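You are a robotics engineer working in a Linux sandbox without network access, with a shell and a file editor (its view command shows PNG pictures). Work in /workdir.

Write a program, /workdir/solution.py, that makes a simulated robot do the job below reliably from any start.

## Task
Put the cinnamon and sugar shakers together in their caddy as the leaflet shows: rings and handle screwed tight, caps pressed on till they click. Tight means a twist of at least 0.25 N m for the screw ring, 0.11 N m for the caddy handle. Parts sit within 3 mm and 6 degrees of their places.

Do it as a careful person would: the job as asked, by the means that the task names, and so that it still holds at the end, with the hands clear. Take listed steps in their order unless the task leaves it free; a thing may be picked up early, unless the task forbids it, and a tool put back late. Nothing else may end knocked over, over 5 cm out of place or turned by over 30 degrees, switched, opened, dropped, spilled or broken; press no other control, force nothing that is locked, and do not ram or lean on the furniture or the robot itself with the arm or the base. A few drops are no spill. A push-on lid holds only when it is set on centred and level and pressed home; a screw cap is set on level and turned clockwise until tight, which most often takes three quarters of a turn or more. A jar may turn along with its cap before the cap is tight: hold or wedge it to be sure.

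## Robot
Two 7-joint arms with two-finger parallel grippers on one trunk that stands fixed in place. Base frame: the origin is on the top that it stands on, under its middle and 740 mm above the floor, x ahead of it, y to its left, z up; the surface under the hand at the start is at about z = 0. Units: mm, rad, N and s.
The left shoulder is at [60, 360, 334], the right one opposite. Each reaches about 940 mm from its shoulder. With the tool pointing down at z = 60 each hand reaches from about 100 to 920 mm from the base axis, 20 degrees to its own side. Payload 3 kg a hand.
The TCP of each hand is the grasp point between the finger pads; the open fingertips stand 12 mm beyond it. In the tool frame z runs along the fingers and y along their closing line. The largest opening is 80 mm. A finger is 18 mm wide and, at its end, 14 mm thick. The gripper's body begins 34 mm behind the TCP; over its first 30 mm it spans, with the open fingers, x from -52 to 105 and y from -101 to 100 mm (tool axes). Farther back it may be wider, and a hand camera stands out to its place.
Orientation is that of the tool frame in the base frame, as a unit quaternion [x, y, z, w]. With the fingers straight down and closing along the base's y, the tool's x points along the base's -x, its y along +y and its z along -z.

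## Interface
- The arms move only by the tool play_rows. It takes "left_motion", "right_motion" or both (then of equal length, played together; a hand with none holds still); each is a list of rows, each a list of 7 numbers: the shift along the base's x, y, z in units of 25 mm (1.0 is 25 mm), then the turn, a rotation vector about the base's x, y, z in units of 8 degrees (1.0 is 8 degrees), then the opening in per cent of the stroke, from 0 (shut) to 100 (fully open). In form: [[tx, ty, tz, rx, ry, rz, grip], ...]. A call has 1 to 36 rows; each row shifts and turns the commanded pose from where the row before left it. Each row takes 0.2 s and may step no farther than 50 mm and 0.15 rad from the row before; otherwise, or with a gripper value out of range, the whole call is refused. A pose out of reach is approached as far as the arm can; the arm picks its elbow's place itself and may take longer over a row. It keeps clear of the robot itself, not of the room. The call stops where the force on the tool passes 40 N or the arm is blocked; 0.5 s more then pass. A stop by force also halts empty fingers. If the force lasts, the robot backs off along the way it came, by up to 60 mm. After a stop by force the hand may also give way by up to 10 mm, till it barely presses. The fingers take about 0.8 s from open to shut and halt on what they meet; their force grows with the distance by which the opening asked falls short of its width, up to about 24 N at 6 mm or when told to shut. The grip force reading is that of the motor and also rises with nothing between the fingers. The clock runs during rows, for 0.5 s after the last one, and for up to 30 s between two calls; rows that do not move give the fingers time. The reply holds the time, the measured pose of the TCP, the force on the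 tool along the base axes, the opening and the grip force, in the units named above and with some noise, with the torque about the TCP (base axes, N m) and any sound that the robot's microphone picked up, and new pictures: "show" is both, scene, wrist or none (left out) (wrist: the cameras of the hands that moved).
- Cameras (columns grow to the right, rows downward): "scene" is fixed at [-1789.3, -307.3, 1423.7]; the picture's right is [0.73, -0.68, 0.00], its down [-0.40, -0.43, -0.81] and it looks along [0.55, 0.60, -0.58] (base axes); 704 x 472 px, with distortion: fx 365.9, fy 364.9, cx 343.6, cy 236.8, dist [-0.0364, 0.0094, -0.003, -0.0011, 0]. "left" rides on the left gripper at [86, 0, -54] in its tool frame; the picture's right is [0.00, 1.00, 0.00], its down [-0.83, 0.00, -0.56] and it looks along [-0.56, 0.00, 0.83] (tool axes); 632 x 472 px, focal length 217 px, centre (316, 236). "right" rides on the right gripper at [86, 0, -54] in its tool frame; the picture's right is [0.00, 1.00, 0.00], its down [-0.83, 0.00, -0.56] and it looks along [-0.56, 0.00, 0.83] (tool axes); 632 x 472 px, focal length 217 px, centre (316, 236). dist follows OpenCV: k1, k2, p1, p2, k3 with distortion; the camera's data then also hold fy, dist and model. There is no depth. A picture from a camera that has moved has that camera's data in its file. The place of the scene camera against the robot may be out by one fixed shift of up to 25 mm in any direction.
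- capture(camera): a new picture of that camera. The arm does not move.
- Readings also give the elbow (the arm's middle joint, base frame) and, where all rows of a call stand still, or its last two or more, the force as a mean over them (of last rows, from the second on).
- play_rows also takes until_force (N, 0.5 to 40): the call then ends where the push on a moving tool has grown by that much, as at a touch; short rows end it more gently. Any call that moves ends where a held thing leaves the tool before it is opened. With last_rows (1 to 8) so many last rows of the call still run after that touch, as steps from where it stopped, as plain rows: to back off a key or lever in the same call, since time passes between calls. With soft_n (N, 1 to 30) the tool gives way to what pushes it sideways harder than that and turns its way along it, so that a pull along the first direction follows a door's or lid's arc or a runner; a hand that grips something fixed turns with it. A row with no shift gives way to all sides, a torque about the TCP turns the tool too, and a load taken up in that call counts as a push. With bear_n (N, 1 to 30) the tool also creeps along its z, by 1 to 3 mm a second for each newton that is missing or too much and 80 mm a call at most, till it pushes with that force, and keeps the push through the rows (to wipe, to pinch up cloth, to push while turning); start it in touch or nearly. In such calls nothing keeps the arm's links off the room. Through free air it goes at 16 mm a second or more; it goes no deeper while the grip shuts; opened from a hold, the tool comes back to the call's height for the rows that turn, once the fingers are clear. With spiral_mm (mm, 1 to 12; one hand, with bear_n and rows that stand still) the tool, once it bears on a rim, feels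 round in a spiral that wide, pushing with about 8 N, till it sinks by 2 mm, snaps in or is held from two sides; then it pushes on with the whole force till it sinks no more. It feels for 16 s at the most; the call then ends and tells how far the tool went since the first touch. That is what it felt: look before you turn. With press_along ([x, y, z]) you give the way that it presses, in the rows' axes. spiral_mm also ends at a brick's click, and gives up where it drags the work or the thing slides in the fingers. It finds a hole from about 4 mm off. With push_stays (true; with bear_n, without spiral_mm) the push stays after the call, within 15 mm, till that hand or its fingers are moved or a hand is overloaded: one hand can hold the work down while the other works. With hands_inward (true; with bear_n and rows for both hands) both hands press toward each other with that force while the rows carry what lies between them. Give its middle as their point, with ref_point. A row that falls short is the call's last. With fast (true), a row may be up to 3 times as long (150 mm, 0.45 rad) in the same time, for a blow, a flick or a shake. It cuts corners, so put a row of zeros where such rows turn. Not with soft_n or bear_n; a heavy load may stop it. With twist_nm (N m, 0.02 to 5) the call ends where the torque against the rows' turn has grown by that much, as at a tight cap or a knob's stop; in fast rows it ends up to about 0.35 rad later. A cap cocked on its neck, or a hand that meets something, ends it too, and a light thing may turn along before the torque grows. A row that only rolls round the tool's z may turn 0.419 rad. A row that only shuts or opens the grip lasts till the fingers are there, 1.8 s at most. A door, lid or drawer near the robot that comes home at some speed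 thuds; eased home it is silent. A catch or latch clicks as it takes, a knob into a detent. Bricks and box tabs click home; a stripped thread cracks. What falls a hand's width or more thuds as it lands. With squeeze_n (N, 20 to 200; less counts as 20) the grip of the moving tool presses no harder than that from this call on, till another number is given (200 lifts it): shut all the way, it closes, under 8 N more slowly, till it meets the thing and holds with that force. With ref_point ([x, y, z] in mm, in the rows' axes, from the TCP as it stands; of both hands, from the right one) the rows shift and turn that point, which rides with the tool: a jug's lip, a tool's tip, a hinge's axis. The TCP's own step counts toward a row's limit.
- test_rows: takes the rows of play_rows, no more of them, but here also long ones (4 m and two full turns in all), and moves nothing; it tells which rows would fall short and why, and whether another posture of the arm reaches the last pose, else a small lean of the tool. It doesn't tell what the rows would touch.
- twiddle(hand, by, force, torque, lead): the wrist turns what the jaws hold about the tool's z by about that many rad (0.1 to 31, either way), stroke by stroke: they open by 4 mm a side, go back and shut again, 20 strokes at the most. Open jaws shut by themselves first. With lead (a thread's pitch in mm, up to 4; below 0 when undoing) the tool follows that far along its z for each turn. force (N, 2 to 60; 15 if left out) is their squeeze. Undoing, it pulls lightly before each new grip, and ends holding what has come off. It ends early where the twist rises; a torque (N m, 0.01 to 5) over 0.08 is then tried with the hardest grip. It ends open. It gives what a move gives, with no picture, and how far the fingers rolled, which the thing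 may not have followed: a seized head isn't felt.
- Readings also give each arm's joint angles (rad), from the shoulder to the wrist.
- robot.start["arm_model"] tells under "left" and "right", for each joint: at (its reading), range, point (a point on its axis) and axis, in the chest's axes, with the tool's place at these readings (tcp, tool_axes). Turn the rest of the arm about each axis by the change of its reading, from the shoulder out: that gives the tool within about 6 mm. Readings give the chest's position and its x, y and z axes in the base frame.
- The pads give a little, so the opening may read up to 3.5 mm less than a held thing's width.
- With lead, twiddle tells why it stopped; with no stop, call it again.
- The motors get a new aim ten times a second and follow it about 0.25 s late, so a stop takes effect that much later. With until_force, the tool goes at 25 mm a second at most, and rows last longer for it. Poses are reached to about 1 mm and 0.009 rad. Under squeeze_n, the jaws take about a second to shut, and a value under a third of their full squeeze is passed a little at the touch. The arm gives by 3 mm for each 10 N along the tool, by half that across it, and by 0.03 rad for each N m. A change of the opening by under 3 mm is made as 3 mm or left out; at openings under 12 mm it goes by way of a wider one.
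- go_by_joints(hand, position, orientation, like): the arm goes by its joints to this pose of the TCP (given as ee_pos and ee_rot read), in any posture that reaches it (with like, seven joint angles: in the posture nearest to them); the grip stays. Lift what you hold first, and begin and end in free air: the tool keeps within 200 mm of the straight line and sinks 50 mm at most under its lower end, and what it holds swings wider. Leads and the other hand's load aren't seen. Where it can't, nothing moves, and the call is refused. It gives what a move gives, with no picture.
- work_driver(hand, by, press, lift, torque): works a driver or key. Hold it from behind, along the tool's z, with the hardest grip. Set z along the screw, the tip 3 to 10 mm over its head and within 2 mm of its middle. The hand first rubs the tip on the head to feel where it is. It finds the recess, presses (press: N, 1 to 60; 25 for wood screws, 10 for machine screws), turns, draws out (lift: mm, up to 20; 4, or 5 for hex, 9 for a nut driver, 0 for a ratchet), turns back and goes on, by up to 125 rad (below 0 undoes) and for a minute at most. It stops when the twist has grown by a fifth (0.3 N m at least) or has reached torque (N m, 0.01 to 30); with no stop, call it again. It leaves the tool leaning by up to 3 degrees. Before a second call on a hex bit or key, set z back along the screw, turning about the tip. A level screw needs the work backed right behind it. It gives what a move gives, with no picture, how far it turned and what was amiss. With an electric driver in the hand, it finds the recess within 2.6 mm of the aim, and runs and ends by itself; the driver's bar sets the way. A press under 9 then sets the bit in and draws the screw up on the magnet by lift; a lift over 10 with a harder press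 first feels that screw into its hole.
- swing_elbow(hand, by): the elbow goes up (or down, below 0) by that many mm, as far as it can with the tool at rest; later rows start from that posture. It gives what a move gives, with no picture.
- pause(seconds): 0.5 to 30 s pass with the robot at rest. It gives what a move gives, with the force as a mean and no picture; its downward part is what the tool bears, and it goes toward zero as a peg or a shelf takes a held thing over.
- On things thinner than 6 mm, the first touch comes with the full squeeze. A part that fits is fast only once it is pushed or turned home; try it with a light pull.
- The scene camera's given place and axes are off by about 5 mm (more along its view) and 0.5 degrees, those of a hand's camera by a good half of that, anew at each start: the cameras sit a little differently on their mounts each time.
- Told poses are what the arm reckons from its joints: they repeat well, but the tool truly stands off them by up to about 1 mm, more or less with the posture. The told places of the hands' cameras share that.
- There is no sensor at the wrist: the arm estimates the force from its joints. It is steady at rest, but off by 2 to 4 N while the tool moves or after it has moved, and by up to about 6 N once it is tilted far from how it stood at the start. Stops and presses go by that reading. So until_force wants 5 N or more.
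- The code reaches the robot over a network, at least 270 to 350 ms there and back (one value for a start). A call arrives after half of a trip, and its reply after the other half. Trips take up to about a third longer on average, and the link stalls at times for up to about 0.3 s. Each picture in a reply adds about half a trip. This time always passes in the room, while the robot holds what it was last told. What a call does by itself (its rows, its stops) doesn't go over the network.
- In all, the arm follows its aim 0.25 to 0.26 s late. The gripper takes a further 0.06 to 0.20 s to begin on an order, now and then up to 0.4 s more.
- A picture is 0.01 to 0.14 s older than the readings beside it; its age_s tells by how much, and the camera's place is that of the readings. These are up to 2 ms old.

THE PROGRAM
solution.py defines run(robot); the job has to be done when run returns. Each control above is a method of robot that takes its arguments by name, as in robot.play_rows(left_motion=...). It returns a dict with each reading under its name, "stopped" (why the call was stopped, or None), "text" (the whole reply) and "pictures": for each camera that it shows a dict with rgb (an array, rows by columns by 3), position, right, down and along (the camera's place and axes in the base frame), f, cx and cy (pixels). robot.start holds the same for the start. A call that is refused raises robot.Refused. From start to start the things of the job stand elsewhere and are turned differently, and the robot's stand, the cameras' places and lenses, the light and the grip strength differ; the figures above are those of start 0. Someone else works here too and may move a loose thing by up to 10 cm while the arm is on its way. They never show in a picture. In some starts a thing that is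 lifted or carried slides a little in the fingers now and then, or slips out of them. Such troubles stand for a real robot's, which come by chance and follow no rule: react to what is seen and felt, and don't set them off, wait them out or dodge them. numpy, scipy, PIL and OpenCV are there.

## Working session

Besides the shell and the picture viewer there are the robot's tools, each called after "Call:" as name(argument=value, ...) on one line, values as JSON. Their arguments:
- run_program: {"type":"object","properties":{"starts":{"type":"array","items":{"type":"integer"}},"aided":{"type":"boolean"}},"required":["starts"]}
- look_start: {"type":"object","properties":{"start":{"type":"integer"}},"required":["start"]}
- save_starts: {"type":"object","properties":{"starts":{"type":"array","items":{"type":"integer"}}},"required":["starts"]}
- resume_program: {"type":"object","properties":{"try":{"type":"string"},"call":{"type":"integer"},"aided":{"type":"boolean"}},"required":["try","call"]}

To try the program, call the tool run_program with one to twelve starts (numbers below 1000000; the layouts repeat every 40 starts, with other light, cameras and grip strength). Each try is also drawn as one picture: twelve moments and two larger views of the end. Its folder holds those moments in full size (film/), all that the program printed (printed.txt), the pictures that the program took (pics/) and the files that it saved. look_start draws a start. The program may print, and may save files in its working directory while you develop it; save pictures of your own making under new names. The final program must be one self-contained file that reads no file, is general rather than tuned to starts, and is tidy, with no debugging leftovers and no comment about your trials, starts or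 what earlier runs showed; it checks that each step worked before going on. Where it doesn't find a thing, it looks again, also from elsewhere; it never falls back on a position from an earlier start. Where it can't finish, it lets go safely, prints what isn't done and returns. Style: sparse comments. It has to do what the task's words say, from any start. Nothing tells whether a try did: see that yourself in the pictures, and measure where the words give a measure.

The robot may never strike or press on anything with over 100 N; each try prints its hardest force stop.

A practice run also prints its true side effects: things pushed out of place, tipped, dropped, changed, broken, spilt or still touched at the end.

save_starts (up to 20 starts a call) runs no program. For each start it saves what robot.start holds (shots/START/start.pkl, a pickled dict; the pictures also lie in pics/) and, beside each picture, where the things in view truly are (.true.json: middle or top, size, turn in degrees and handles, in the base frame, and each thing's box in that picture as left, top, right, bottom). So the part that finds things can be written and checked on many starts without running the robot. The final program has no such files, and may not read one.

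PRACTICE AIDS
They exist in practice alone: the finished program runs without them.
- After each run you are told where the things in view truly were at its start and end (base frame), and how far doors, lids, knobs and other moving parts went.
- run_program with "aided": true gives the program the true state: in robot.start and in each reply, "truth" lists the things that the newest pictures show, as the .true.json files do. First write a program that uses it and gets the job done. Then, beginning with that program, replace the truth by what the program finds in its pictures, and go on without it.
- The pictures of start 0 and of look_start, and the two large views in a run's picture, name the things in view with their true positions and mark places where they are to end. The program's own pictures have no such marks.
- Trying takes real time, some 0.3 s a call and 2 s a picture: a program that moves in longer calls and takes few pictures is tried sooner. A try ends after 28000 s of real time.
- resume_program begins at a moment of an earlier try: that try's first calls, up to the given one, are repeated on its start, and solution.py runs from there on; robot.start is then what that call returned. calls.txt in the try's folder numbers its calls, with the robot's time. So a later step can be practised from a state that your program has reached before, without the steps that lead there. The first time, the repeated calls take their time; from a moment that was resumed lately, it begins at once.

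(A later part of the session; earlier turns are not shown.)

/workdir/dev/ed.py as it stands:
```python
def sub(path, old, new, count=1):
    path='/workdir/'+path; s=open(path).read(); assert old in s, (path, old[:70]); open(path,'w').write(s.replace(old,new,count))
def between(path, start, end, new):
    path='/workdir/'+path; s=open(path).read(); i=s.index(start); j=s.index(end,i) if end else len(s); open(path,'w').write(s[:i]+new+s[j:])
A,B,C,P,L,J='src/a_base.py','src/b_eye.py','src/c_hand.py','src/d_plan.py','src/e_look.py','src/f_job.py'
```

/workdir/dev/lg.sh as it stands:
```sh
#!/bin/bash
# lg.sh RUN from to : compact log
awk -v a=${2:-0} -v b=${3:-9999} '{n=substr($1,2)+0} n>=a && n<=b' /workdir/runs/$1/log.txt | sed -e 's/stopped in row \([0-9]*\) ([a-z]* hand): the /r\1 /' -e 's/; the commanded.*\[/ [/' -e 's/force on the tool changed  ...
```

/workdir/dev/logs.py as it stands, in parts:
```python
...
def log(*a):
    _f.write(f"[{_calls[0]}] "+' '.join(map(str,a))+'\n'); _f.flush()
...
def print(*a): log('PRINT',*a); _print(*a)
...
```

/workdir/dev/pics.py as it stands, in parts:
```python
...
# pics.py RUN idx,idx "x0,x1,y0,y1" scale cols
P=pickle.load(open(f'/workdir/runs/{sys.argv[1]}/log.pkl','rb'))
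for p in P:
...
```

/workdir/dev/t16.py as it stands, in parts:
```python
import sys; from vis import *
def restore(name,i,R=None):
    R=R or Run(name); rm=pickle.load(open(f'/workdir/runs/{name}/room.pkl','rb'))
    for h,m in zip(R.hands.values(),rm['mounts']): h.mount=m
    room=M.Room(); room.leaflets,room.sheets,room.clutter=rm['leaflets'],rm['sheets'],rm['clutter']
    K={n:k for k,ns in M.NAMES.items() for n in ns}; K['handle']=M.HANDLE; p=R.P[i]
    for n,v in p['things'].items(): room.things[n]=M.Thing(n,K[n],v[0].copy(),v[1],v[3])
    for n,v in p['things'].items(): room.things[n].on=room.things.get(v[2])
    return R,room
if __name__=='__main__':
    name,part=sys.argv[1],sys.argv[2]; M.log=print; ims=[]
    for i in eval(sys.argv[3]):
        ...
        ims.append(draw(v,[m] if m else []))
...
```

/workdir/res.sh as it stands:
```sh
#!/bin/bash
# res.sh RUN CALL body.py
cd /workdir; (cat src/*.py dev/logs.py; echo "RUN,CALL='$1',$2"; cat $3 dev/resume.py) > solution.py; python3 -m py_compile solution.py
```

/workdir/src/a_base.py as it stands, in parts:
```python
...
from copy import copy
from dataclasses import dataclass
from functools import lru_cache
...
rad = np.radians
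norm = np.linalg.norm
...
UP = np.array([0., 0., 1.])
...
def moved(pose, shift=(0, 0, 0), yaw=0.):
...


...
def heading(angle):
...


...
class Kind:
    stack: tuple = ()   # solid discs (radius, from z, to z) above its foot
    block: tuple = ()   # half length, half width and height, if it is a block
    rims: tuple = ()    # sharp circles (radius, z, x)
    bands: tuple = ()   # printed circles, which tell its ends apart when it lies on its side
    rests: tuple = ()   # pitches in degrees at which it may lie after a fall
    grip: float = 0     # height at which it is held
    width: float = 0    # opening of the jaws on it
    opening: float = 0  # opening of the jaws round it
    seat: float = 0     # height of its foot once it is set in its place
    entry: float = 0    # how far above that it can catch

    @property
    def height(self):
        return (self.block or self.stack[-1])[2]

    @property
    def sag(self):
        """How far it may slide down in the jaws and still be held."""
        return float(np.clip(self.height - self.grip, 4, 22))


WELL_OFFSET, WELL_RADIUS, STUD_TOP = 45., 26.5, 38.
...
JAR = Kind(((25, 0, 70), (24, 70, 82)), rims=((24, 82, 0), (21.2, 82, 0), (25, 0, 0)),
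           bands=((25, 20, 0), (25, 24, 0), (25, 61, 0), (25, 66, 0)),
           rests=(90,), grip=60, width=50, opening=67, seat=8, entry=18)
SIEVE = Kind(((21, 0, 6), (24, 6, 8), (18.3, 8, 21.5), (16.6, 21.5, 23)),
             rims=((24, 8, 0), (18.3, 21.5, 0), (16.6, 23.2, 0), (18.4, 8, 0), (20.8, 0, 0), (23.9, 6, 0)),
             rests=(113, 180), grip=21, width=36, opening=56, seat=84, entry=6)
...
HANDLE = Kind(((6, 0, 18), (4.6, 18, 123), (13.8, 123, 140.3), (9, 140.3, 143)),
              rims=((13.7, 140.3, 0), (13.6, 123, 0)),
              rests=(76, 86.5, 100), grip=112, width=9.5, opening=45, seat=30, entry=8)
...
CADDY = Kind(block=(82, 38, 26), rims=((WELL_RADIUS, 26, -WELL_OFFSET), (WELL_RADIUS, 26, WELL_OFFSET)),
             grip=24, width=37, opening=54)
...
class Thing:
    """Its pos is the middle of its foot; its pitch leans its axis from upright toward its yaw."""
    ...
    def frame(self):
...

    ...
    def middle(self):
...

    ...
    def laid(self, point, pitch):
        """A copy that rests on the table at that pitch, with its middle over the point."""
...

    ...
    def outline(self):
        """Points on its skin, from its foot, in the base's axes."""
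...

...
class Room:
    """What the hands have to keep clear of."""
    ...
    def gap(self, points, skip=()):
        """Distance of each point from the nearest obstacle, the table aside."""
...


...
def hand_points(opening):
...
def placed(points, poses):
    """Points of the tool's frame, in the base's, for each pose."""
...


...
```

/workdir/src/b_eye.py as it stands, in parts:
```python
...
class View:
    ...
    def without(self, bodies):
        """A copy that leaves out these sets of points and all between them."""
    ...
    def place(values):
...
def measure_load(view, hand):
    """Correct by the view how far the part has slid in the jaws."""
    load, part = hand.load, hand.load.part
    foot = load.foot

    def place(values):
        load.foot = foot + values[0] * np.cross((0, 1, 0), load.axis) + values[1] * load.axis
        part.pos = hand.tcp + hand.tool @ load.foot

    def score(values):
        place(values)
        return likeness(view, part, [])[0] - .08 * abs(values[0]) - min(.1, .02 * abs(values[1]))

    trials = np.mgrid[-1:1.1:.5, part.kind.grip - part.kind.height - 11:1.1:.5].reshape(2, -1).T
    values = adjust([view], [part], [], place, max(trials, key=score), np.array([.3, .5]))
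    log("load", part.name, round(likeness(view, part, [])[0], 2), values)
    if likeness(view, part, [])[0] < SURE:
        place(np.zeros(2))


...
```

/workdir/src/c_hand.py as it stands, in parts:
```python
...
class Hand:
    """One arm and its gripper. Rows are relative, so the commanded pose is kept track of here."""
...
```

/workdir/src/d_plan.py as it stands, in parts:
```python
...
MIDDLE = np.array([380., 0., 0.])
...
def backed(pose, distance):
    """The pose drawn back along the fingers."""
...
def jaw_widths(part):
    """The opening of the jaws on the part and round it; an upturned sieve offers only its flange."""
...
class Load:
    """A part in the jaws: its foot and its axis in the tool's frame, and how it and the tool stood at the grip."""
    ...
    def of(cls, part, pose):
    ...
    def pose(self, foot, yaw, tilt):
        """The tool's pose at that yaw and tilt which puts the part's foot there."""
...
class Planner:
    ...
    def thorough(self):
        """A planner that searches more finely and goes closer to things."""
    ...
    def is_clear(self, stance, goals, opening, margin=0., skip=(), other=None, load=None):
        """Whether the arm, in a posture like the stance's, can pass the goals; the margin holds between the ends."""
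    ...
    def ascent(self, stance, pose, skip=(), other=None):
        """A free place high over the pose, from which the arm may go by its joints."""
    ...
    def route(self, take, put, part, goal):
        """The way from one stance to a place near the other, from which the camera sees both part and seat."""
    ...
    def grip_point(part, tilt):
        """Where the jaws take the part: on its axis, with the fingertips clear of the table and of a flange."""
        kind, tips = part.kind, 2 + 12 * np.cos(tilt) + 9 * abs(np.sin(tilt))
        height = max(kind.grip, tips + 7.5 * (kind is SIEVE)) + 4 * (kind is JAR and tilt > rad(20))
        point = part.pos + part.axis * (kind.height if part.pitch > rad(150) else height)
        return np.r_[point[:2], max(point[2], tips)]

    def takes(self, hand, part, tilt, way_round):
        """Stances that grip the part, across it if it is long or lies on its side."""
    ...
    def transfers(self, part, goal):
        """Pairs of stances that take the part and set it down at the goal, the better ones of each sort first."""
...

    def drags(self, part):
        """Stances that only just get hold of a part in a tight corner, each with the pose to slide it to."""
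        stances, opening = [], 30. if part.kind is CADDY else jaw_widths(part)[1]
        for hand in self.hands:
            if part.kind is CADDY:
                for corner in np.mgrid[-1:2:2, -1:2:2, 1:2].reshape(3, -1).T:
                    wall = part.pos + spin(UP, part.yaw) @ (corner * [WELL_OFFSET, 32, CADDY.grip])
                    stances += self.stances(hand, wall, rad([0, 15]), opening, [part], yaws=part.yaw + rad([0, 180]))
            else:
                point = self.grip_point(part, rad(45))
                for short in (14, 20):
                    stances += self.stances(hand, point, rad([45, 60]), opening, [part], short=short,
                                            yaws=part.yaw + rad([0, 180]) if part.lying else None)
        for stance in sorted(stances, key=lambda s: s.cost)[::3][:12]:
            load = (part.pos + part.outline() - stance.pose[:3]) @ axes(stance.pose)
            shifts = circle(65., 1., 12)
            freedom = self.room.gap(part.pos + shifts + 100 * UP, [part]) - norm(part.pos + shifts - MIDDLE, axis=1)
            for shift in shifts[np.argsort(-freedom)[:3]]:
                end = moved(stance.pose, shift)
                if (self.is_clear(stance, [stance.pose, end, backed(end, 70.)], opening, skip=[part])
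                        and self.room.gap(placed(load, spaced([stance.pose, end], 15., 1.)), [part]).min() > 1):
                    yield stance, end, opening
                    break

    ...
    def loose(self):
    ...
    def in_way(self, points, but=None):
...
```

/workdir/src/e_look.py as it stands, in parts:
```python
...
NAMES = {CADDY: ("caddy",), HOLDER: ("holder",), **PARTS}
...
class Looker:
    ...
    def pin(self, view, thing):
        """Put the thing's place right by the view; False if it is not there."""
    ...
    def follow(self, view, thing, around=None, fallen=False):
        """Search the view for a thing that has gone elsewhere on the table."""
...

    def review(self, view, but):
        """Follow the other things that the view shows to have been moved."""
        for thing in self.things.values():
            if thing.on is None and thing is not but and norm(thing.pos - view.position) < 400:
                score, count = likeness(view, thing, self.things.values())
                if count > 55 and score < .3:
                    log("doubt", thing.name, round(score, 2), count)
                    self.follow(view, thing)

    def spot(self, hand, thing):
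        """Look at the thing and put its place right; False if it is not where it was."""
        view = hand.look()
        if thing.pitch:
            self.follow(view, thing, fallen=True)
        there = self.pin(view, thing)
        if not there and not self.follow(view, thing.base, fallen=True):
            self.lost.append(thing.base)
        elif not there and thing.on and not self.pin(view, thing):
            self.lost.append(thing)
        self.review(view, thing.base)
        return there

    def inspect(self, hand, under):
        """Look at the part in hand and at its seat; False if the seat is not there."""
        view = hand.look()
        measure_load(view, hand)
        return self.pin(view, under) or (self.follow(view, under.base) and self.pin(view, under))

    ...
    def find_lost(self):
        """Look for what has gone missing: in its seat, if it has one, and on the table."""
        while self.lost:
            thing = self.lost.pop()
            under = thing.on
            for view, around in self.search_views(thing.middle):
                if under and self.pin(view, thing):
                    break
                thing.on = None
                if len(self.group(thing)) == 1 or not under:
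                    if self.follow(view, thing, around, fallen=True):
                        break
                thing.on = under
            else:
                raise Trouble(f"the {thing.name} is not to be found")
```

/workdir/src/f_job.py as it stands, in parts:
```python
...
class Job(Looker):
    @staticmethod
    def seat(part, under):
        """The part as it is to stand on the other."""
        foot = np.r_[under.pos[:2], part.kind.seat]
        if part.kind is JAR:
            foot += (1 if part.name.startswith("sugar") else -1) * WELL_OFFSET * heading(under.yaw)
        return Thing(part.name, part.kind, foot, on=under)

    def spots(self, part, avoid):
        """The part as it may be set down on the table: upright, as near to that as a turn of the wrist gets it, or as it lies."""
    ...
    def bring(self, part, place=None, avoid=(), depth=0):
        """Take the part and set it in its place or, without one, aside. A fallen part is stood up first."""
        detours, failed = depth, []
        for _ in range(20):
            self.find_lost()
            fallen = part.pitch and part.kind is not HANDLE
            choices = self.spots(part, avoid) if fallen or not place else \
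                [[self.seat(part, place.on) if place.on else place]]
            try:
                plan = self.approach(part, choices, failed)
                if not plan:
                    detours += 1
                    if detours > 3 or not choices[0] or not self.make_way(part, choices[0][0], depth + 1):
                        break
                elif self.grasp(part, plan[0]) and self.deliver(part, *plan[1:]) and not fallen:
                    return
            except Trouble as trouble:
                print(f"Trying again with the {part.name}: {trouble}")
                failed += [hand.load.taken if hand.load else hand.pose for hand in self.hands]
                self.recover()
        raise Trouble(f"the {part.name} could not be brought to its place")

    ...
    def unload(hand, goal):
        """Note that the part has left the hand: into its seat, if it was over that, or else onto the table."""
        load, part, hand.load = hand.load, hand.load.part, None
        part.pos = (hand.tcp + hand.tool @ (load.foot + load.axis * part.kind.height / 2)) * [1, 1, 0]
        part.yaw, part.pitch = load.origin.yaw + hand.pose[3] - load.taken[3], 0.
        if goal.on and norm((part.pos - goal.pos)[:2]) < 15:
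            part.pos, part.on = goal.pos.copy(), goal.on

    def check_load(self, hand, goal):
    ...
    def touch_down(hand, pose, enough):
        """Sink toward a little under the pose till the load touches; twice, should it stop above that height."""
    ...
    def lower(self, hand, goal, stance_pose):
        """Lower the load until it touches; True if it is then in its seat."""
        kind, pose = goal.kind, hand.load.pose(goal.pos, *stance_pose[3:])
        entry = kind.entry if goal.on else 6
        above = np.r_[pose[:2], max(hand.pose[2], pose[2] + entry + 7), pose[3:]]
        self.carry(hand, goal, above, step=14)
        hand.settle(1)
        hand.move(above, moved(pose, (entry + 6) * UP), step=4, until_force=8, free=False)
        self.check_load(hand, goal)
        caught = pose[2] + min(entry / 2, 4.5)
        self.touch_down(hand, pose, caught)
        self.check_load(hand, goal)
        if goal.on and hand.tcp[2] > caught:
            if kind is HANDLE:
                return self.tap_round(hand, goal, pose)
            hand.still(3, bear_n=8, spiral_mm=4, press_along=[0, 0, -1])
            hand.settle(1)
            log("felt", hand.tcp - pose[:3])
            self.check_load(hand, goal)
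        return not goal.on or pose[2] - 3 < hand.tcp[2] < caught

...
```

```bash
cd /workdir && for r in 121 125 127; do n=$(grep "PRINT Trying" runs/035_start$r/log.txt | head -1 | tr -d '[]' | cut -d' ' -f1); dev/lg.sh 035_start$r $((n-14)) $((n+22)) 130 | grep -v "seek\|pinpoint?" | head -24; echo; done
```

```text
[205] stroke 120.0 [ 0.28 0.08 -0.18]
[209] pinpoint first ring 0.55 [ 330.52 -142.12 78.5 ]
[209] true first ring [ 330. -142. 79.] err [ 0.5 -0.1 -0.5] tilt 0 dyaw 0
[209] BRING second ring second ring
[209] TAKE_STANCE left:[269. -19. 14.] y-61 t0 
[214] GRASP second ring left:[269. -19. 14.] y-61 t0
[215] pinpoint second ring 0.65 [268.87 -19.6 0. ]
[215] true second ring [269. -19. 0.] err [-0.1 -0.6 0. ] tilt 0 dyaw 0
[218] PRINT Trying again with the second ring: the jaws missed the second ring and stand 0 mm apart
[218] RECOVER
[220] TAKE_STANCE left:[269. -20. 14.] y-61 t0 
[225] GRASP second ring left:[269. -20. 14.] y-61 t0
[226] pinpoint second ring 0.09 [278.01 -23.8 0. ]
[226] FOLLOW second ring 
[226] found [260.99 30.62 0. ] 0.65
[226] true second ring [261. 31. 0.] err [-0. -0.4 0. ] tilt 0 dyaw 0
[226] TAKE_STANCE right:[261. 31. 14.] y108 t0 
[234] GRASP second ring right:[261. 31. 14.] y108 t0
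[235] pinpoint second ring 0.73 [261.58 31.09 0. ]
[235] true second ring [261. 31. 0.] err [0.6 0.1 0. ] tilt 0 dyaw 0
[238] DELIVER second ring right:[349. -55. 98.] y92 t0 second ring 

[365] pinpoint brown cap 0.58 [368.44 -14.86 96. ]
[365] true brown cap [369. -14. 95.] err [-0.6 -0.9 1. ] tilt 0 dyaw 0
[365] BRING white cap white cap
[365] TAKE_STANCE left:[200. 1. 14.] y-54 t0 
[373] GRASP white cap left:[200. 1. 14.] y-54 t0
[374] pinpoint white cap 0.73 [200.4 1.34 0. ]
[374] true white cap [200. 1. 0.] err [0.4 0.3 0. ] tilt 0 dyaw 0
[376] play_rows left [201.0, 1.4, 28.0] [-0.6, 0.8, 1.7] r9 touch []
[377] play_rows left [201.5, 0.6, 27.8] [-0.2, -0.1, 2.6] r4 touch []
[377] PRINT Trying again with the white cap: the fingers met something on their way
[377] RECOVER
[379] TAKE_STANCE left:[200. 1. 14.] y-54 t0 
[384] GRASP white cap left:[200. 1. 14.] y-54 t0
[385] pinpoint white cap 0.07 [192.79 -5.98 0. ]
[385] FOLLOW white cap 
[385] found [264.8 12.34 0. ] 0.62
[385] true white cap [264. 12. 0.] err [0.8 0.3 0. ] tilt 0 dyaw 0
[385] TAKE_STANCE left:[265. 12. 14.] y-44 t0 
[390] GRASP white cap left:[265. 12. 14.] y-44 t0
[391] pinpoint white cap 0.72 [264.47 12.25 0. ]
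[391] true white cap [264. 12. 0.] err [0.5 0.3 0. ] tilt 0 dyaw 0
[394] DELIVER white cap left:[ 352. -101. 110.] y-43 t0 white cap 
[397] load white cap 0.45 [0.05 0.5 ]
[397] pinpoint second ring 0.69 [ 353.22 -100.93 78.5 ]

[210] pinpoint first ring 0.67 [346.47 37.22 78.5 ]
[210] true first ring [348. 37. 79.] err [-1.5 0.2 -0.5] tilt 0 dyaw 0
[210] BRING second ring second ring
[210] TAKE_STANCE right:[ 316. -107. 14.] y120 t0 
[215] GRASP second ring right:[ 316. -107. 14.] y120 t0
[216] pinpoint second ring 0.85 [ 315.57 -107.23 0. ]
[216] true second ring [ 316. -107. 0.] err [-0.4 -0.2 0. ] tilt 0 dyaw 0
[219] DELIVER second ring right:[332. 125. 98.] y136 t0 second ring 
[221] play_rows right [315.9, -107.1, 36.8] [0.0, 0.8, -0.3] r1 held thing left the tool []
[221] PRINT Trying again with the second ring: it slipped out of the fingers
[221] RECOVER
[223] OVERLOOK [ 316.04 -107.35 7.5 ]
[223] TAKE_STANCE left:[ 316. -107. 205.] y-76 t0 
[231] FOLLOW second ring [ 316.04 -107.35 7.5 ] 
[231] found [ 314.93 -108.74 0. ] 0.8
[231] TAKE_STANCE right:[ 315. -109. 14.] y120 t0 
[239] GRASP second ring right:[ 315. -109. 14.] y120 t0
[240] pinpoint second ring 0.85 [ 314.9 -109.45 0. ]
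[240] true second ring [ 315. -109. 0.] err [-0.1 -0.5 0. ] tilt 0 dyaw 0
[243] DELIVER second ring right:[332. 125. 98.] y136 t0 second ring 
```

```bash
cd /workdir/dev && ls; grep -l "add_leaflet" *.py; cat load.py; ls ../shots/1; ls ../shots | wc -l
```

```text
aid.py
b1.py
b2.py
b3.py
b4.py
bp.py
chart.py
e1.py
e10.py
e11.py
e12.py
e13.py
e14.py
e15.py
e16.py
e17.py
e18.py
e19.py
e2.py
e20.py
e21.py
e22.py
e23.py
e24.py
e25.py
e26.py
e27.py
e3.py
e4.py
e5.py
e6.py
e7.py
e8.py
e9.py
ed.py
kin0.py
lay0.json
lay1.json
lay16.json
lay17.json
lay2.json
lay3.json
lay31.json
lay5.json
lay6.json
layouts.py
leaf.py
lg.sh
lib0.py
load.py
logs.py
map.py
mklay.py
mont.py
pics.py
probeD.pkl
resume.py
src_029
t1.py
t10.py
t11.py
t12.py
t13.py
t14.py
t15.py
t16.py
t17.py
t18.py
t19.py
t2.py
t20.py
t21.py
t3.py
t4.py
t5.py
t6.py
t7.py
t8.py
t9.py
t_duet.py
t_duet2.py
t_duet3.py
t_map.py
t_plan.py
t_station.py
vis.py
x1.py
aid.py
e17.py
layouts.py
resume.py
t19.py
import sys,types,pickle,time,numpy as np,os
sys.path.insert(0,'/workdir/dev'); from layouts import *
M=types.ModuleType('M'); sys.modules['M']=M
for f in sorted(os.listdir('/workdir/src')):
    if f.endswith('.py'): exec(compile(open(f'/workdir/src/{f}').read(),f'/workdir/src/{f}','exec'),M.__dict__)
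def world(s):
    st=pickle.load(open(f'/workdir/shots/{s}/start.pkl','rb')); H=[M.Hand(None,x,st) for x in('left','right')]
    room=M.Room(); fill(M,room,layout(s)); return H,room,M.Planner(room,H)
np.set_printoptions(precision=2,suppress=True,linewidth=160)
M.log=lambda *a: None
pics
start.pkl
40
```

```bash
cd /workdir/dev && cat layouts.py; cat t14.py | head -40; mkdir -p old && mv e[0-9].py e1[0-9].py e2[0-6].py old/
```

```text
import json,pickle,glob,numpy as np,os
def layout(s):
    T={}
    for c in('scene','left','right'):
        for t in json.load(open(f'/workdir/shots/{s}/pics/000_{c}.true.json'))['things']: T[t['name'],tuple(t['centre'])]=t
    f=f'/workdir/dev/lay{s}.json'
    if os.path.exists(f):
        for t in json.load(open(f)): T[t['name'],tuple(t['centre'])]=t
    return list(T.values())
def fill(M,room,truth):
    K={'shaker caddy':M.CADDY,'handle holder':M.HOLDER,'caddy handle':M.HANDLE}
    n=0
    for t in truth:
        nm=t['name']; c=np.array(t['centre'],float); c[2]=t['foot_top_z'][0]; yaw=np.radians(t['yaw'])
        k=K.get(nm) or {'shaker':M.JAR,'sieve':M.SIEVE,'ring':M.RING,'cap':M.CAP}.get(nm.split()[-1])
        if nm=='screw ring': n+=1; nm=f'ring {n}'
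        if k: room.things[nm]=M.Thing(nm,k,c,yaw)
        elif nm=='leaflet': room.add_leaflet(c*[1,1,0]-96.5*M.heading(yaw+np.pi/2),yaw+np.pi/2)
        elif nm=='fruit dish': room.fixed.append((c[0],c[1],yaw,80,105,0,36,0))
    T=room.things
    if 'caddy handle' in T and 'handle holder' not in T: T['handle holder']=M.Thing('handle holder',M.HOLDER,T['caddy handle'].pos*[1,1,0])
    if 'caddy handle' not in T and 'handle holder' in T: T['caddy handle']=M.Thing('caddy handle',M.HANDLE,T['handle holder'].pos+[0,0,5])
    for a,b in(('caddy handle','handle'),('handle holder','holder'),('shaker caddy','caddy')):
        if a in T: T[b]=T.pop(a); T[b].name=b
from vis import *
rng=np.random.default_rng(0); ims=[]
for n in sys.argv[1:]:
    R=Run(n); V=R.survey(); true_cal(R,V); print(n)
    for i in range(R.ns,len(R.P)):
        p=R.P[i]
        if not p['name'].startswith('inspect') or 'caddy' in p['name']: continue
        v=R.view(i); T=true_things(p['truth']); nm,foot,axis=p['load']; h=v.hand
        k=kind_of({'caddy':'shaker caddy','handle':'caddy handle'}.get(nm,nm))
        t=min([t for t in T if t.kind is k],key=lambda t:M.norm(t.pos-h.tcp-h.tool@foot)); true=t.pos.copy()
        h.load=M.Load(t,foot+[rng.uniform(-.7,.7),0,0]+axis*rng.choice([0,3,5]),axis); t0=time.process_time()
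        ok=M.measure_load(v,h); d=(t.pos-true); f=h.tool[:,1]; g=np.cross(f,M.UP)
        s=M.likeness(v,t,[])
        und=[o for o in T if o is not t and M.norm((o.pos-(h.tcp+h.tool[:,2]*(h.tcp[2]-60)/-h.tool[2,2]))[:2])<50]
        us=[]
        for o in und:
            tp=o.pos.copy(); o.pos=tp+[*rng.uniform(-3,3,2),0]; M.pinpoint(v,[o],T); l=M.likeness(v,o,T); us.append(f'{o.name[:4]} {l[0]:.2f}/{l[1]} {(o.pos-tp)[:2].round(1)}'); o.pos=tp
        print(f'{i} {nm[:6]:6s} t{np.degrees(np.arccos(-v.tool[2,2])):.0f} {s[0]:.2f}/{s[1]}',np.array([d@g,d@f,d[2]]).round(1),f'lean{np.degrees(np.arccos(min(1,t.frame[2,2]))):.1f}/{t.tilt}',*us)
        ims.append(draw(v,[t]+und,T,(166,466,150,430),1))
show(ims[:24],6)
```

```bash
cd /workdir/dev && cat > mc.py <<'EOF'
from t16 import *
import glob
from itertools import product,islice
def states(pat='03[35]_*',what='shaker'):
    for d in sorted(glob.glob('/workdir/runs/'+pat)):
        n=os.path.basename(d)
        if not os.path.exists(d+'/room.pkl') or n=='033_start16': continue
        P=pickle.load(open(d+'/log.pkl','rb')); seen=set()
        for i,p in enumerate(P):
            if p['name'].startswith('spot') and what in p['name'] and 'caddy' not in p['name'] and p['name'] not in seen:
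                seen.add(p['name']); yield n,p['name'][5:],p['things']
def build(n,things):
    rm=pickle.load(open(f'/workdir/runs/{n}/room.pkl','rb')); room=M.Room(); room.leaflets,room.sheets,room.clutter=rm['leaflets'],rm['sheets'],rm['clutter']
    K={n:k for k,ns in M.NAMES.items() for n in ns}; K['handle']=M.HANDLE
    for k,v in things.items(): room.things[k]=M.Thing(k,K[k],v[0].copy(),v[1],v[3])
    for k,v in things.items(): room.things[k].on=room.things.get(v[2])
    st=pickle.load(open(f'/workdir/shots/{int(n.split("start")[1])%40}/start.pkl','rb')); H=[M.Hand(None,x,st) for x in('left','right')]
    return room,M.Planner(room,H)
def scatter(room,t,rng,pitch,sigma=45):
    a,b=t.pos.copy(),room.things['caddy'].pos; t.on=None
    def put(p):
        x=t.laid(p,pitch); t.pos,t.pitch=x.pos,x.pitch; return room.gap(t.pos+t.outline(),[t]).min()>1
    while True:
        p=a+(b-a)*rng.uniform(0,.8)+np.r_[rng.normal(0,sigma,2),0]; t.yaw=rng.uniform(0,6.28)
        if put(p): break
    if t.kind is M.JAR and rng.random()<.6:
        d=M.heading(t.yaw+np.pi/2)*3
        for _ in range(rng.integers(10,50)):
            if not put(p+d): break
            p=p+d
        put(p)
def plan(P,part,choices):
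    for k,goals in enumerate(choices):
      for pl in (P,P.thorough()):
        for goal in goals[:6 if pl is P else 2]:
            for _,take,put in islice(pl.transfers(part,goal),16):
                way=pl.route(take,put,part,goal)
                if way and P.thorough().ascent(take,M.backed(take.pose,70.)) is not None: return k,pl is not P,take,put,goal
if __name__=='__main__':
    from collections import Counter
    rng=np.random.default_rng(int(sys.argv[1])); C=Counter(); J=M.Job.__new__(M.Job); bad=[]
    for n,name,things in states():
        for _ in range(2):
            room,P=build(n,things); t=room.things[name]; scatter(room,t,rng,np.pi/2); J.planner=P
            t0=time.time(); r=plan(P,t,J.spots(t,())); C[r and r[:2]]+=1
            if not r or r[0]: print(n,name[:5],t.middle.round(),round(np.degrees(t.yaw)),r and r[:2],round(time.time()-t0),flush=True); bad.append((n,name,things,t.pos,t.yaw,bool(r)))
    print(C); pickle.dump(bad,open(f'bad{sys.argv[1]}.pkl','wb'))
EOF
export OMP_NUM_THREADS=1 OPENBLAS_NUM_THREADS=1; (python3 mc.py 0 > mc0.txt 2>&1 &  python3 mc.py 1 > mc1.txt 2>&1; wait); cat mc0.txt mc1.txt
```

```text
033_start0 sugar [222. 187.  25.] 112 (1, False) 11
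033_start1 cinna [ 157. -191.   25.] 162 None 5
033_start3 cinna [ 186. -271.   25.] 334 None 0
033_start3 cinna [ 439. -119.   25.] 341 (1, True) 1
033_start3 sugar [352.  10.  25.] 41 None 1
033_start3 sugar [390.   8.  25.] 263 (1, True) 3
035_start120 cinna [255.  28.  25.] 273 None 1
035_start120 cinna [113.  40.  25.] 81 (1, True) 32
035_start121 cinna [ 119. -221.   25.] 131 None 1
035_start121 cinna [ 110. -235.   25.] 137 None 0
035_start121 sugar [377.  26.  25.] 124 None 0
035_start121 sugar [347.  29.  25.] 206 None 0
035_start122 cinna [ 301. -311.   25.] 208 (1, False) 6
035_start122 cinna [ 243. -245.   25.] 142 None 0
035_start124 sugar [221. 246.  25.] 281 (1, False) 5
035_start125 cinna [ 254. -150.   25.] 41 (1, True) 2
035_start125 cinna [292. -38.  25.] 252 None 0
035_start125 sugar [332. 113.  25.] 246 None 0
035_start125 sugar [451. 116.  25.] 293 None 0
035_start127 cinna [266. -32.  25.] 89 None 0
035_start128 sugar [200. -27.  25.] 153 (1, False) 2
035_start129 cinna [ 298. -257.   25.] 211 (1, False) 4
035_start129 sugar [437. 141.  25.] 274 None 0
Counter({(0, False): 18, None: 14, (1, False): 5, (1, True): 4, (0, True): 1})
033_start0 sugar [317. 166.  25.] 9 (1, True) 3
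033_start1 cinna [ 254. -174.   25.] 238 None 1
033_start3 cinna [ 304. -348.   25.] 249 None 0
033_start3 sugar [392.  67.  25.] 155 (1, True) 4
035_start120 cinna [122.  15.  25.] 132 None 0
035_start120 sugar [119. 150.  25.] 77 (1, False) 16
035_start120 sugar [206. 237.  25.] 106 (1, False) 3
035_start121 cinna [ 265. -307.   25.] 141 None 4
035_start121 cinna [ 304. -232.   25.] 225 (1, False) 3
035_start121 sugar [426. 416.  25.] 306 None 1
035_start121 sugar [339. 127.  25.] 264 None 0
035_start122 cinna [ 252. -262.   25.] 27 None 1
035_start122 cinna [ 250. -346.   25.] 205 (1, False) 3
035_start124 cinna [ 331. -104.   25.] 247 None 0
035_start124 sugar [ 37. 130.  25.] 149 None 2
035_start124 sugar [165. 115.  25.] 271 None 0
035_start125 sugar [428. 144.  25.] 347 (1, False) 1
035_start127 sugar [524. 250.  25.] 268 (1, True) 3
035_start128 sugar [188.   3.  25.] 116 (1, False) 2
035_start129 cinna [ 250. -172.   25.] 185 None 1
035_start129 sugar [309. 140.  25.] 99 (1, True) 1
035_start129 sugar [397. 189.  25.] 49 None 1
Counter({(0, False): 18, None: 12, (1, False): 6, (1, True): 4, (0, True): 2})
```

```bash
cd /workdir && dev/lg.sh 035_start128 444 530 130 | grep -v "TAKE_ST\|OVERLOOK" | head -30; grep -c DRAG_OUT runs/035*/log.txt; grep -h "pinpoint handle" runs/03[35]*/log.txt | cut -d' ' -f4 | sort | uniq -c | tr '\n' ' '; cat dev/t18.py
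```

```text
[471] FOLLOW holder [391.08 109.7 0. ] 
[471] found [166.45 229.22 0. ] 0.61
[471] seek [166.45 229.22 15. ] [76. 0.] 0.91 103
[479] GRASP handle left:[167. 228. 117.] y-81 t45
[480] pinpoint? handle [166.84 228.5 5. ]
[480] pinpoint handle 0.18 [160.62 219.81 5. ]
[480] FOLLOW holder 
[480] OFF handle [263. 139. -10.] err [-96.2 89.5 15. ] tilt 87 dyaw 0
[488] FOLLOW holder [296.45 229.22 15. ] 
[493] FOLLOW holder [166.45 99.22 15. ] 
[521] FOLLOW holder [391.17 109.68 0. ] 
[521] found [166.47 229.15 0. ] 0.61
[521] seek [166.47 229.15 15. ] [76. 0.] 0.91 103
[529] GRASP handle left:[167. 228. 117.] y-81 t45
[530] pinpoint? handle [166.86 228.43 5. ]
[530] pinpoint handle 0.23 [159.59 219.44 5. ]
[530] FOLLOW holder 
[530] OFF handle [263. 139. -10.] err [-96.1 89.4 15. ] tilt 87 dyaw 0
runs/035_start120/log.txt:0
runs/035_start121/log.txt:1
runs/035_start122/log.txt:0
runs/035_start124/log.txt:0
runs/035_start125/log.txt:0
runs/035_start127/log.txt:0
runs/035_start128/log.txt:0
runs/035_start129/log.txt:1
      1 0.15       1 0.16       3 0.17       4 0.18       7 0.19       2 0.2       2 0.21       1 0.23       1 0.33       2 0.62       1 0.63       2 0.64       3 0.67       1 0.68       1 0.69       3 0.7       3 0.71       2 0.72       2 0.73       1 0.74       4 0.75       4 0.76       2 0.82 from t16 import *
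from collections import defaultdict
rng=np.random.default_rng(0); S=defaultdict(list); only=os.environ.get('K','')
def tr(p,t):
    c=[x for x in true_things(p['truth'] or []) if x.kind is t.kind]
    x=min(c,key=lambda x:M.norm(x.pos-t.pos),default=None)
    return x if x and x.tilt<3 and M.norm(x.pos-t.pos)<9 else None
for n in sys.argv[1:]:
    R0=Run(n)
    for i,p in enumerate(R0.P):
        if not p['name'].startswith(('spot','inspect')) or only not in p['name']: continue
        R,room=restore(n,i,R0); v=R.view(i); T=room.things; what,nm=p['name'].split(' ',1); t=T[nm]; kn=nm.split()[-1]
        L=M.Looker.__new__(M.Looker); L.things=T; L.room=room; L.planner=M.Planner.__new__(M.Planner); L.planner.room=room
        if what=='inspect':
            x=tr(p,t); h=v.hand; h.load=M.Load(t,p['load'][1],p['load'][2],None,None); M.measure_load(v,h)
            if x: S['load '+kn].append((M.likeness(v,t,[])[0],M.norm((t.pos-x.pos)[:2]),abs(t.pos-x.pos)[2],f'{n}:{i}'))
            tops=[o for o in T.values() if o is not t and o.base.name=='caddy' and o.kind is {'shaker':M.CADDY,'sieve':M.JAR,'ring':M.SIEVE,'cap':M.RING,'handle':M.CADDY}[kn]]
            t=min(tops,key=lambda o:M.norm((o.pos-t.pos)[:2])); kn='seat '+t.name.split()[-1]
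        elif t.on: kn+=' on'
        x=tr(p,t)
        if not x: continue
        M.mover(L.group(t))([*rng.uniform(-3,3,2),0]); ok=L.pin(v,t)
        S[kn].append((M.appraise([v],L.group(t),T.values())*ok,M.norm((t.pos-x.pos)[:2]),0,f'{n}:{i}'))
for k in sorted(S):
    a=np.array([r[:3] for r in S[k]]); print(f'{k:12s} n{len(a):3d} score {a[:,0].mean():.2f} min {a[:,0].min():.2f} ({S[k][a[:,0].argmin()][3]}) err {a[:,1].mean():.1f} max {a[:,1].max():.1f} ({S[k][a[:,1].argmax()][3]}) dz {a[:,2].max():.1f}')
```

```bash
cd /workdir && n=$(grep "DRAG_OUT" runs/035_start121/log.txt | head -1 | tr -d '[]' | cut -d' ' -f1); dev/lg.sh 035_start121 $((n-1)) $((n+40)) 130 | grep -v "seek\|pinpoint?" | head -34
```

```text
[344] BRING brown cap brown cap
[344] CLEAR_FOR brown cap brown cap 
[344] BRING brown cap 
[344] CLEAR_FOR brown cap brown cap 
[344] DRAG_OUT brown cap
[344] TAKE_STANCE left:[117. 31. 17.] y-23 t45 
[352] pinpoint brown cap 0.73 [98.61 38.49 0. ]
[352] true brown cap [99. 39. 0.] err [-0.4 -0.5 0. ] tilt 0 dyaw 0
[359] pinpoint brown cap 0.69 [162.9 38.82 0. ]
[359] true brown cap [163. 40. 0.] err [-0.1 -1.2 0. ] tilt 0 dyaw 0
[359] TAKE_STANCE right:[163. 39. 14.] y226 t0 
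[367] GRASP brown cap right:[163. 39. 14.] y226 t0
[368] pinpoint brown cap 0.68 [163.83 39.89 0. ]
[368] doubt caddy 0.29 59
[368] FOLLOW caddy
[368] pinpoint caddy 0.78 [340.17 -99.34 -0. ]
[368] true brown cap [163. 40. 0.] err [ 0.8 -0.1 0. ] tilt 0 dyaw 0
[371] DELIVER brown cap right:[180. 30. 14.] y223 t0 brown cap 
[376] play_rows right [180.6, 30.4, 14.7] [-0.6, -0.6, 1.3] r11 touch []
[376] touch [ 0.22 0.04 -0. ]
[379] pinpoint brown cap 0.69 [180.08 30.02 0. ]
[379] true brown cap [179. 30. 0.] err [1.1 0. 0. ] tilt 0 dyaw 0
[379] TAKE_STANCE left:[180. 30. 14.] y-145 t0 
```

```bash
cd /workdir/dev && cat > e28.py <<'EOF'
from ed import *
between(P,'    def drags(self, part):','    @staticmethod\n    def windows','''    def escapes(self, part):
        """Shifts by which the part can slide on the table, those that end where it is easy to take first."""
        rest, skin = self.without([part]), part.pos + part.outline()
        least, options = min(1., rest.room.gap(skin).min() - 1), []
        for turn, length in product(range(0, 360, 90 if part.lying else 30), (30, 65)):
            shift = length * heading(part.yaw + rad(turn))
            if rest.room.gap(skin + np.linspace(0, shift, 6)[:, None]).min() > least:
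                there = replace(part, pos=part.pos + shift)
                easy = any(rest.takes(hand, there, tilt, way_round)
                           for tilt, hand, way_round in product(rad([0, 30]), self.hands, (1, -1)))
                options.append((norm(there.middle - MIDDLE) - 2 * rest.room.gap(there.middle) - 500 * easy, shift))
        return [shift for _, shift in sorted(options, key=first_item)]

    def nips(self, hand, part, opening):
        """Stances that only just get hold of a standing part."""
        if part.kind is CADDY:
            walls = part.pos + np.mgrid[-1:2:2, -1:2:2, 1:2].reshape(3, -1).T * [WELL_OFFSET, 32, CADDY.grip] @ part.frame.T
            return [stance for wall in walls for stance in self.stances(
                hand, wall, rad([0, 15]), opening, [part], yaws=part.yaw + rad([0, 180]))]
        return [stance for short in (14, 20) for stance in self.stances(
            hand, self.grip_point(part, rad(45)), rad([45, 60]), opening, [part], short=short)]

    def pushes(self, hand, part, shift):
        """Stances with the shut fingertips behind a fallen part."""
        ahead, skin = shift / norm(shift), part.pos + part.outline()
        back = (part.middle + ahead * ((skin - part.middle) @ ahead).min()) * [1, 1, 0]
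        for share, off in product((.1, .65, .9), (14, 22)):
            point = back - off * ahead + (12 + share * skin[:, 2].max()) * UP
            yield from self.stances(hand, point, rad([0, 15, -15, 30]), 0., yaws=part.yaw + rad(np.arange(0, 360, 30)))

    def drags(self, part):
        """Ways to slide a part out of a tight corner: a stance, the pose to go on to, and the opening to come with."""
        opening = 0. if part.lying else 30. if part.kind is CADDY else jaw_widths(part)[1]
        nips = [stance for hand in self.hands for stance in self.nips(hand, part, opening)] if opening else []
        for shift in self.escapes(part)[:8]:
            stances = nips if opening else [stance for hand in self.hands for stance in self.pushes(hand, part, shift)]
            for stance in sorted(stances, key=lambda s: s.cost + s.pose[2] / 10)[::3][:6]:
                end = moved(stance.pose, shift * (1 + 8 * part.lying / norm(shift)) + UP)
                if self.is_clear(stance, [stance.pose, end, backed(end, 70.)], opening, skip=[part]):
                    yield stance, end, opening

''')
sub(A,'from dataclasses import dataclass','from dataclasses import dataclass, replace')
between(L,'        there = self.pin(view, thing)\n        if not there and not','        self.review(view','''        there = self.pin(view, thing)
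        if not (there or (self.regain(view, thing) if thing.on else self.follow(view, thing, fallen=True))):
            self.lost.append(thing)
''')
sub(L,'''    def review(self''','''    def regain(self, view, thing, around=None):
        """Search the view for a thing that has gone elsewhere together with what it rests on."""
        return self.follow(view, thing.base, around) and self.pin(view, thing)

    def review(self''')
sub(L,'''self.pin(view, under) or (self.follow(view, under.base) and self.pin(view, under))''','''self.pin(view, under) or self.regain(view, under)''')
sub(L,'''                if under and self.pin(view, thing):''','''                if under and (self.pin(view, thing) or self.regain(view, thing, around)):''')
sub(J,'''        if goal.on and norm((part.pos - goal.pos)[:2]) < 15:
            part.pos, part.on = goal.pos.copy(), goal.on
''','''        for place in (load.origin, goal):
            if place.on and norm((part.pos - place.pos)[:2]) < 15:
                part.pos, part.on = place.pos.copy(), place.on
''')
sub(J,"into its seat, if it was over that,","into a seat, if it was over one,")
EOF
python3 e28.py && cat > mc2.py <<'EOF'
from mc import *
from collections import Counter
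def solve(room,P,t,verbose=False):
    J=M.Job.__new__(M.Job); J.planner=P; s=''
    for _ in range(7):
        ch=J.spots(t,()) if t.kind is not M.HANDLE else [[J.seat(t,room.things['caddy'])]]
        r=plan(P,t,ch)
        if r:
            k,th,take,put,goal=r
            if goal.pitch<.4: return s+'R'
            s+='m' if goal.pitch==t.pitch else 'h'; t.yaw+=put.pose[3]-take.pose[3]; x=t.laid(goal.pos,np.pi/2 if 1.2<goal.pitch<1.9 and t.kind is not M.SIEVE else goal.pitch); t.pos,t.pitch=x.pos,x.pitch; continue
        bare=P.without([x for x in P.loose() if x is not t]); opts=[]
        for cost,take,put in bare.transfers(t,ch[0][0]):
            pts=M.placed(M.hand_points(M.jaw_widths(t)[1]),np.array([take.pose,put.pose,M.backed(take.pose,40.)])).reshape(-1,3); w=P.in_way(pts,t)
            if w: opts.append((cost+6*len(w),w))
        if opts:
            for x in min(opts,key=M.first_item)[1]: del room.things[x.name]; s+='c'
            continue
        d=next((d for d in P.thorough().drags(t) if P.thorough().ascent(d[0],M.backed(d[0].pose,70.)) is not None),None)
        if not d: return s+'X'
        sh=(d[1]-d[0].pose)[:3]*[1,1,0]; sh*=1-8*t.lying/M.norm(sh); t.pos=t.pos+sh; s+='p'
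        if verbose: print('push',d[0].pose,sh)
    return s+'X'
if __name__=='__main__':
    bad=[]
    for n,name,things,pos,yaw,ok in pickle.load(open(f'bad{sys.argv[1]}.pkl','rb')):
        room,P=build(n,things); t=room.things[name]; t.pos,t.yaw,t.pitch=pos,yaw,np.pi/2; m=t.middle.round(); t0=time.time(); r=solve(room,P,t)
        print(n[4:],m,round(np.degrees(yaw)),r,round(time.time()-t0),flush=True)
EOF
export OMP_NUM_THREADS=1 OPENBLAS_NUM_THREADS=1; (python3 mc2.py 0 > mc0.txt 2>&1 &  python3 mc2.py 1 > mc1.txt 2>&1; wait); paste mc0.txt mc1.txt | sed 's/  */ /g'
```

```text
start0 [222. 187. 25.] 112 mR 16	start0 [317. 166. 25.] 9 mR 5
start1 [ 157. -191. 25.] 162 pmmR 18	start1 [ 254. -174. 25.] 238 pmR 8
start3 [ 186. -271. 25.] 334 cR 2	start3 [ 304. -348. 25.] 249 cR 12
start3 [ 439. -119. 25.] 341 mR 2	start3 [392. 67. 25.] 155 mR 4
start3 [352. 10. 25.] 41 pR 2	start120 [122. 15. 25.] 132 pR 1
start3 [390. 8. 25.] 263 mR 4	start120 [119. 150. 25.] 77 mR 18
start120 [255. 28. 25.] 273 cR 2	start120 [206. 237. 25.] 106 mmR 19
start120 [113. 40. 25.] 81 mR 36	start121 [ 265. -307. 25.] 141 pppppppX 26
start121 [ 119. -221. 25.] 131 pppX 8	start121 [ 304. -232. 25.] 225 mR 4
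start121 [ 110. -235. 25.] 137 X 2	start121 [426. 416. 25.] 306 cR 2
start121 [377. 26. 25.] 124 pR 1	start121 [339. 127. 25.] 264 pR 4
start121 [347. 29. 25.] 206 pR 2	start122 [ 252. -262. 25.] 27 cR 2
start122 [ 301. -311. 25.] 208 mmmR 16	start122 [ 250. -346. 25.] 205 mmmR 12
start122 [ 243. -245. 25.] 142 pR 3	start124 [ 331. -104. 25.] 247 pR 3
start124 [221. 246. 25.] 281 mR 5	start124 [ 37. 130. 25.] 149 X 5
start125 [ 254. -150. 25.] 41 mR 3	start124 [165. 115. 25.] 271 pmR 4
start125 [292. -38. 25.] 252 pR 2	start125 [428. 144. 25.] 347 mR 2
start125 [332. 113. 25.] 246 cR 1	start127 [524. 250. 25.] 268 mR 7
start125 [451. 116. 25.] 293 ppmR 9	start128 [188. 3. 25.] 116 mR 2
start127 [266. -32. 25.] 89 pR 3	start129 [ 250. -172. 25.] 185 cR 10
start128 [200. -27. 25.] 153 mR 3	start129 [309. 140. 25.] 99 mR 3
start129 [ 298. -257. 25.] 211 mR 5	start129 [397. 189. 25.] 49 pmR 20
start129 [437. 141. 25.] 274 ppR 2	
```

```bash
cd /workdir && sed -i 's/if detours > 3 or not choices/if detours > 5 or not choices/' src/f_job.py && cat > dev/b5.py <<'EOF'
def _body(self):
    name,under,pos={'035_start129':('sugar shaker','caddy',[374,103,0]),'033_start1':('cinnamon shaker','caddy',[281.5,-219,0]),'035_start128':('handle','caddy',[167,228,0]),
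      '029_start3':('white cap','second ring',[277,63,0])}[RUN]
    t=self.things[name]; t.pos=np.array(pos,float); t.on=None; self.lost.append(t)
    self.bring(t,self.seat(t,self.things[under]))
EOF
./res.sh 035_start129 107 dev/b5.py
```

```text
(no output)
```

Call:
resume_program(try="035_start129", call=107, aided=true)

```text
start 129: the program ran to its end; ended at 351 s after 58 calls; force stops 0; side effects: none; picture: runs/036_start129/film.png
truly, at the start (base frame, mm): shaker caddy middle [213.0, -22.0, 19.0], turned 16.0 degrees; gold sieve middle [59.0, 210.0, 12.0], turned 153.0 degrees; sugar shaker middle [373.0, 171.0, 41.0], turned -81.0 degrees; silver sieve middle [224.0, -218.0, 12.0], turned 157.0 degrees; screw ring middle [328.0, -167.0, 7.0], turned -62.0 degrees; brown cap middle [355.0, -68.0, 8.0], turned -160.0 degrees; screw ring middle [401.0, 369.0, 7.0], turned 63.0 degrees; white cap middle [244.0, 170.0, 8.0], turned -77.0 degrees; caddy handle middle [379.0, 255.0, 77.0], turned 92.0 degrees; leaflet middle [578.0, 101.0, 133.0], turned -91.0 degrees; handle holder middle [379.0, 255.0, 15.0], turned -88.0 degrees
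truly, at the end (base frame, mm): shaker caddy middle [301.0, -1.0, 19.0], turned 20.0 degrees; cinnamon shaker middle [259.0, -16.0, 49.0], turned 66.0 degrees; gold sieve middle [59.0, 210.0, 12.0], turned 153.0 degrees; sugar shaker middle [343.0, 15.0, 49.0], turned 83.0 degrees; silver sieve middle [224.0, -218.0, 12.0], turned 157.0 degrees; screw ring middle [328.0, -167.0, 7.0], turned -62.0 degrees; brown cap middle [355.0, -68.0, 8.0], turned -160.0 degrees; screw ring middle [401.0, 369.0, 7.0], turned 63.0 degrees; white cap middle [244.0, 170.0, 8.0], turned -77.0 degrees; caddy handle middle [379.0, 255.0, 77.0], turned 92.0 degrees; fruit dish middle [317.0, -1030.0, 6.0], turned -90.0 degrees; candied orange middle [319.0, -1064.0, 12.0], turned 21.0 degrees
The shakers stand assembled in their caddy.
```

```bash
cd /workdir && dev/lg.sh 036_start129 0 200 130 | grep -v "seek\|pinpoint?" | head -50
```

```text
[0] BRING sugar shaker sugar shaker
[0] OVERLOOK [374. 103. 41.]
[0] TAKE_STANCE right:[374. 103. 205.] y41 t0 
[5] FOLLOW sugar shaker [374. 103. 41.] 
[5] CLEAR_FOR sugar shaker sugar shaker 
[5] DRAG_OUT sugar shaker
[5] TAKE_STANCE right:[409. 33. 57.] y102 t15 
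[10] FOLLOW sugar shaker 
[10] pinpoint sugar shaker 0.59 [387.28 135.74 25. ]
[10] OFF sugar shaker [396. 95. -8.] err [-8.7 40.7 33. ] tilt 90 dyaw 0
[17] FOLLOW sugar shaker 
[17] pinpoint sugar shaker 0.62 [385.49 159.2 25. ]
[17] OFF sugar shaker [393. 119. -9.] err [-7.5 40.2 34. ] tilt 90 dyaw 0
[17] TAKE_STANCE right:[396. 100. 25.] y100 t0 
[22] GRASP sugar shaker right:[396. 100. 25.] y100 t0
[23] FOLLOW sugar shaker 
[23] pinpoint sugar shaker 0.62 [385.37 159.19 25. ]
[23] OFF sugar shaker [393. 119. -9.] err [-7.6 40.2 34. ] tilt 90 dyaw 0
[26] DELIVER sugar shaker right:[ 463. -232. 63.] y-74 t82 sugar shaker 
[32] play_rows right [462.6, -232.7, 62.5] [0.3, 2.3, 2.1] r11 touch []
[32] touch [-0.15 -0.31 -0.45]
[35] pinpoint sugar shaker 0.67 [ 466.81 -236.56 0. ]
[35] true sugar shaker [ 467. -236. 0.] err [-0.2 -0.6 0. ] tilt 0 dyaw 0
[35] TAKE_STANCE left:[ 467. -237. 60.] y-131 t0 
[42] GRASP sugar shaker left:[ 467. -237. 60.] y-131 t0
[43] pinpoint sugar shaker 0.47 [ 466.52 -236.5 0. ]
[43] true sugar shaker [ 467. -236. 0.] err [-0.5 -0.5 0. ] tilt 0 dyaw 0
[46] DELIVER sugar shaker left:[343. 14. 68.] y-126 t0 sugar shaker 
[49] load sugar shaker 0.5 [0.06 0.19]
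[49] pinpoint caddy 0.68 [299.77 -0.85 0. ]
[49] true sugar shaker [344. 14. 56.] err [-0.7 -0.7 -0. ] tilt 0 dyaw 0
[52] play_rows left [342.1, 14.6, 67.6] [-0.5, -1.4, -1.2] r18 touch []
[52] touch [-0.12 -0.03 -0.21]
[55] pinpoint sugar shaker 0.51 [342.57 14.66 8. ]
[55] true sugar shaker [343. 15. 8.] err [-0.4 -0.3 0. ] tilt 0 dyaw 0
[55] PRINT The shakers stand assembled in their caddy.
[58] cpu 16.672210614
```

```bash
cd /workdir/dev && cat > e29.py <<'EOF'
from ed import *
between(A,'''
    @property
    def sag(self):''','''

WELL_OFFSET''','')
sub(A,'''    seat: float = 0 ''','''    sag: float = 4      # how far it may slide down in the jaws and still be held firmly
    seat: float = 0 ''')
sub(A,'grip=60, width=50, opening=67,','grip=60, width=50, opening=67, sag=22,')
sub(B,'part.kind.grip - part.kind.height - 11:1.1:.5','-part.kind.sag - 9:1.1:.5')
sub(P,'''        height = max(kind.grip, tips + 7.5 * (kind is SIEVE)) + 4 * (kind is JAR and tilt > rad(20))
''','''        height = max(kind.grip, tips + 7.5 * (kind is SIEVE)) + 4 * (kind is JAR and tilt > rad(20))
        height -= 3.5 * (kind is HANDLE and (part.lying or tilt > rad(40)))
''')
sub(P,"with the fingertips clear of the table and of a flange.","with the pads clear of the table, a flange or a knob.")
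sub(J,'''        caught = pose[2] + min(entry / 2, 4.5)
        self.touch_down(hand, pose, caught)
''','''        caught = pose[2] + min(entry / 2, 4.5)
        pose[2] = min(pose[2], Load.of(hand.load.origin, hand.load.taken).pose(goal.pos, *pose[3:])[2])
        self.touch_down(hand, pose, caught)
''')
EOF
python3 e29.py && cd .. && sed -n 60,85p src/a_base.py && ./res.sh 035_start128 430 dev/b5.py
```

```text
    return radius * heading(np.arange(count) * 2 * np.pi / count) + z * UP


# ---------------------------------------------------------------- the things

@dataclass(frozen=True)
class Kind:
    stack: tuple = ()   # solid discs (radius, from z, to z) above its foot
    block: tuple = ()   # half length, half width and height, if it is a block
    rims: tuple = ()    # sharp circles (radius, z, x)
    bands: tuple = ()   # printed circles, which tell its ends apart when it lies on its side
    rests: tuple = ()   # pitches in degrees at which it may lie after a fall
    grip: float = 0     # height at which it is held
    width: float = 0    # opening of the jaws on it
    opening: float = 0  # opening of the jaws round it
    sag: float = 4      # how far it may slide down in the jaws and still be held firmly
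    seat: float = 0     # height of its foot once it is set in its place
    entry: float = 0    # how far above that it can catch

    @property
    def height(self):
        return (self.block or self.stack[-1])[2]


WELL_OFFSET, WELL_RADIUS, STUD_TOP = 45., 26.5, 38.
RING_HOME, RING_PITCH = 78.5, 3.
```

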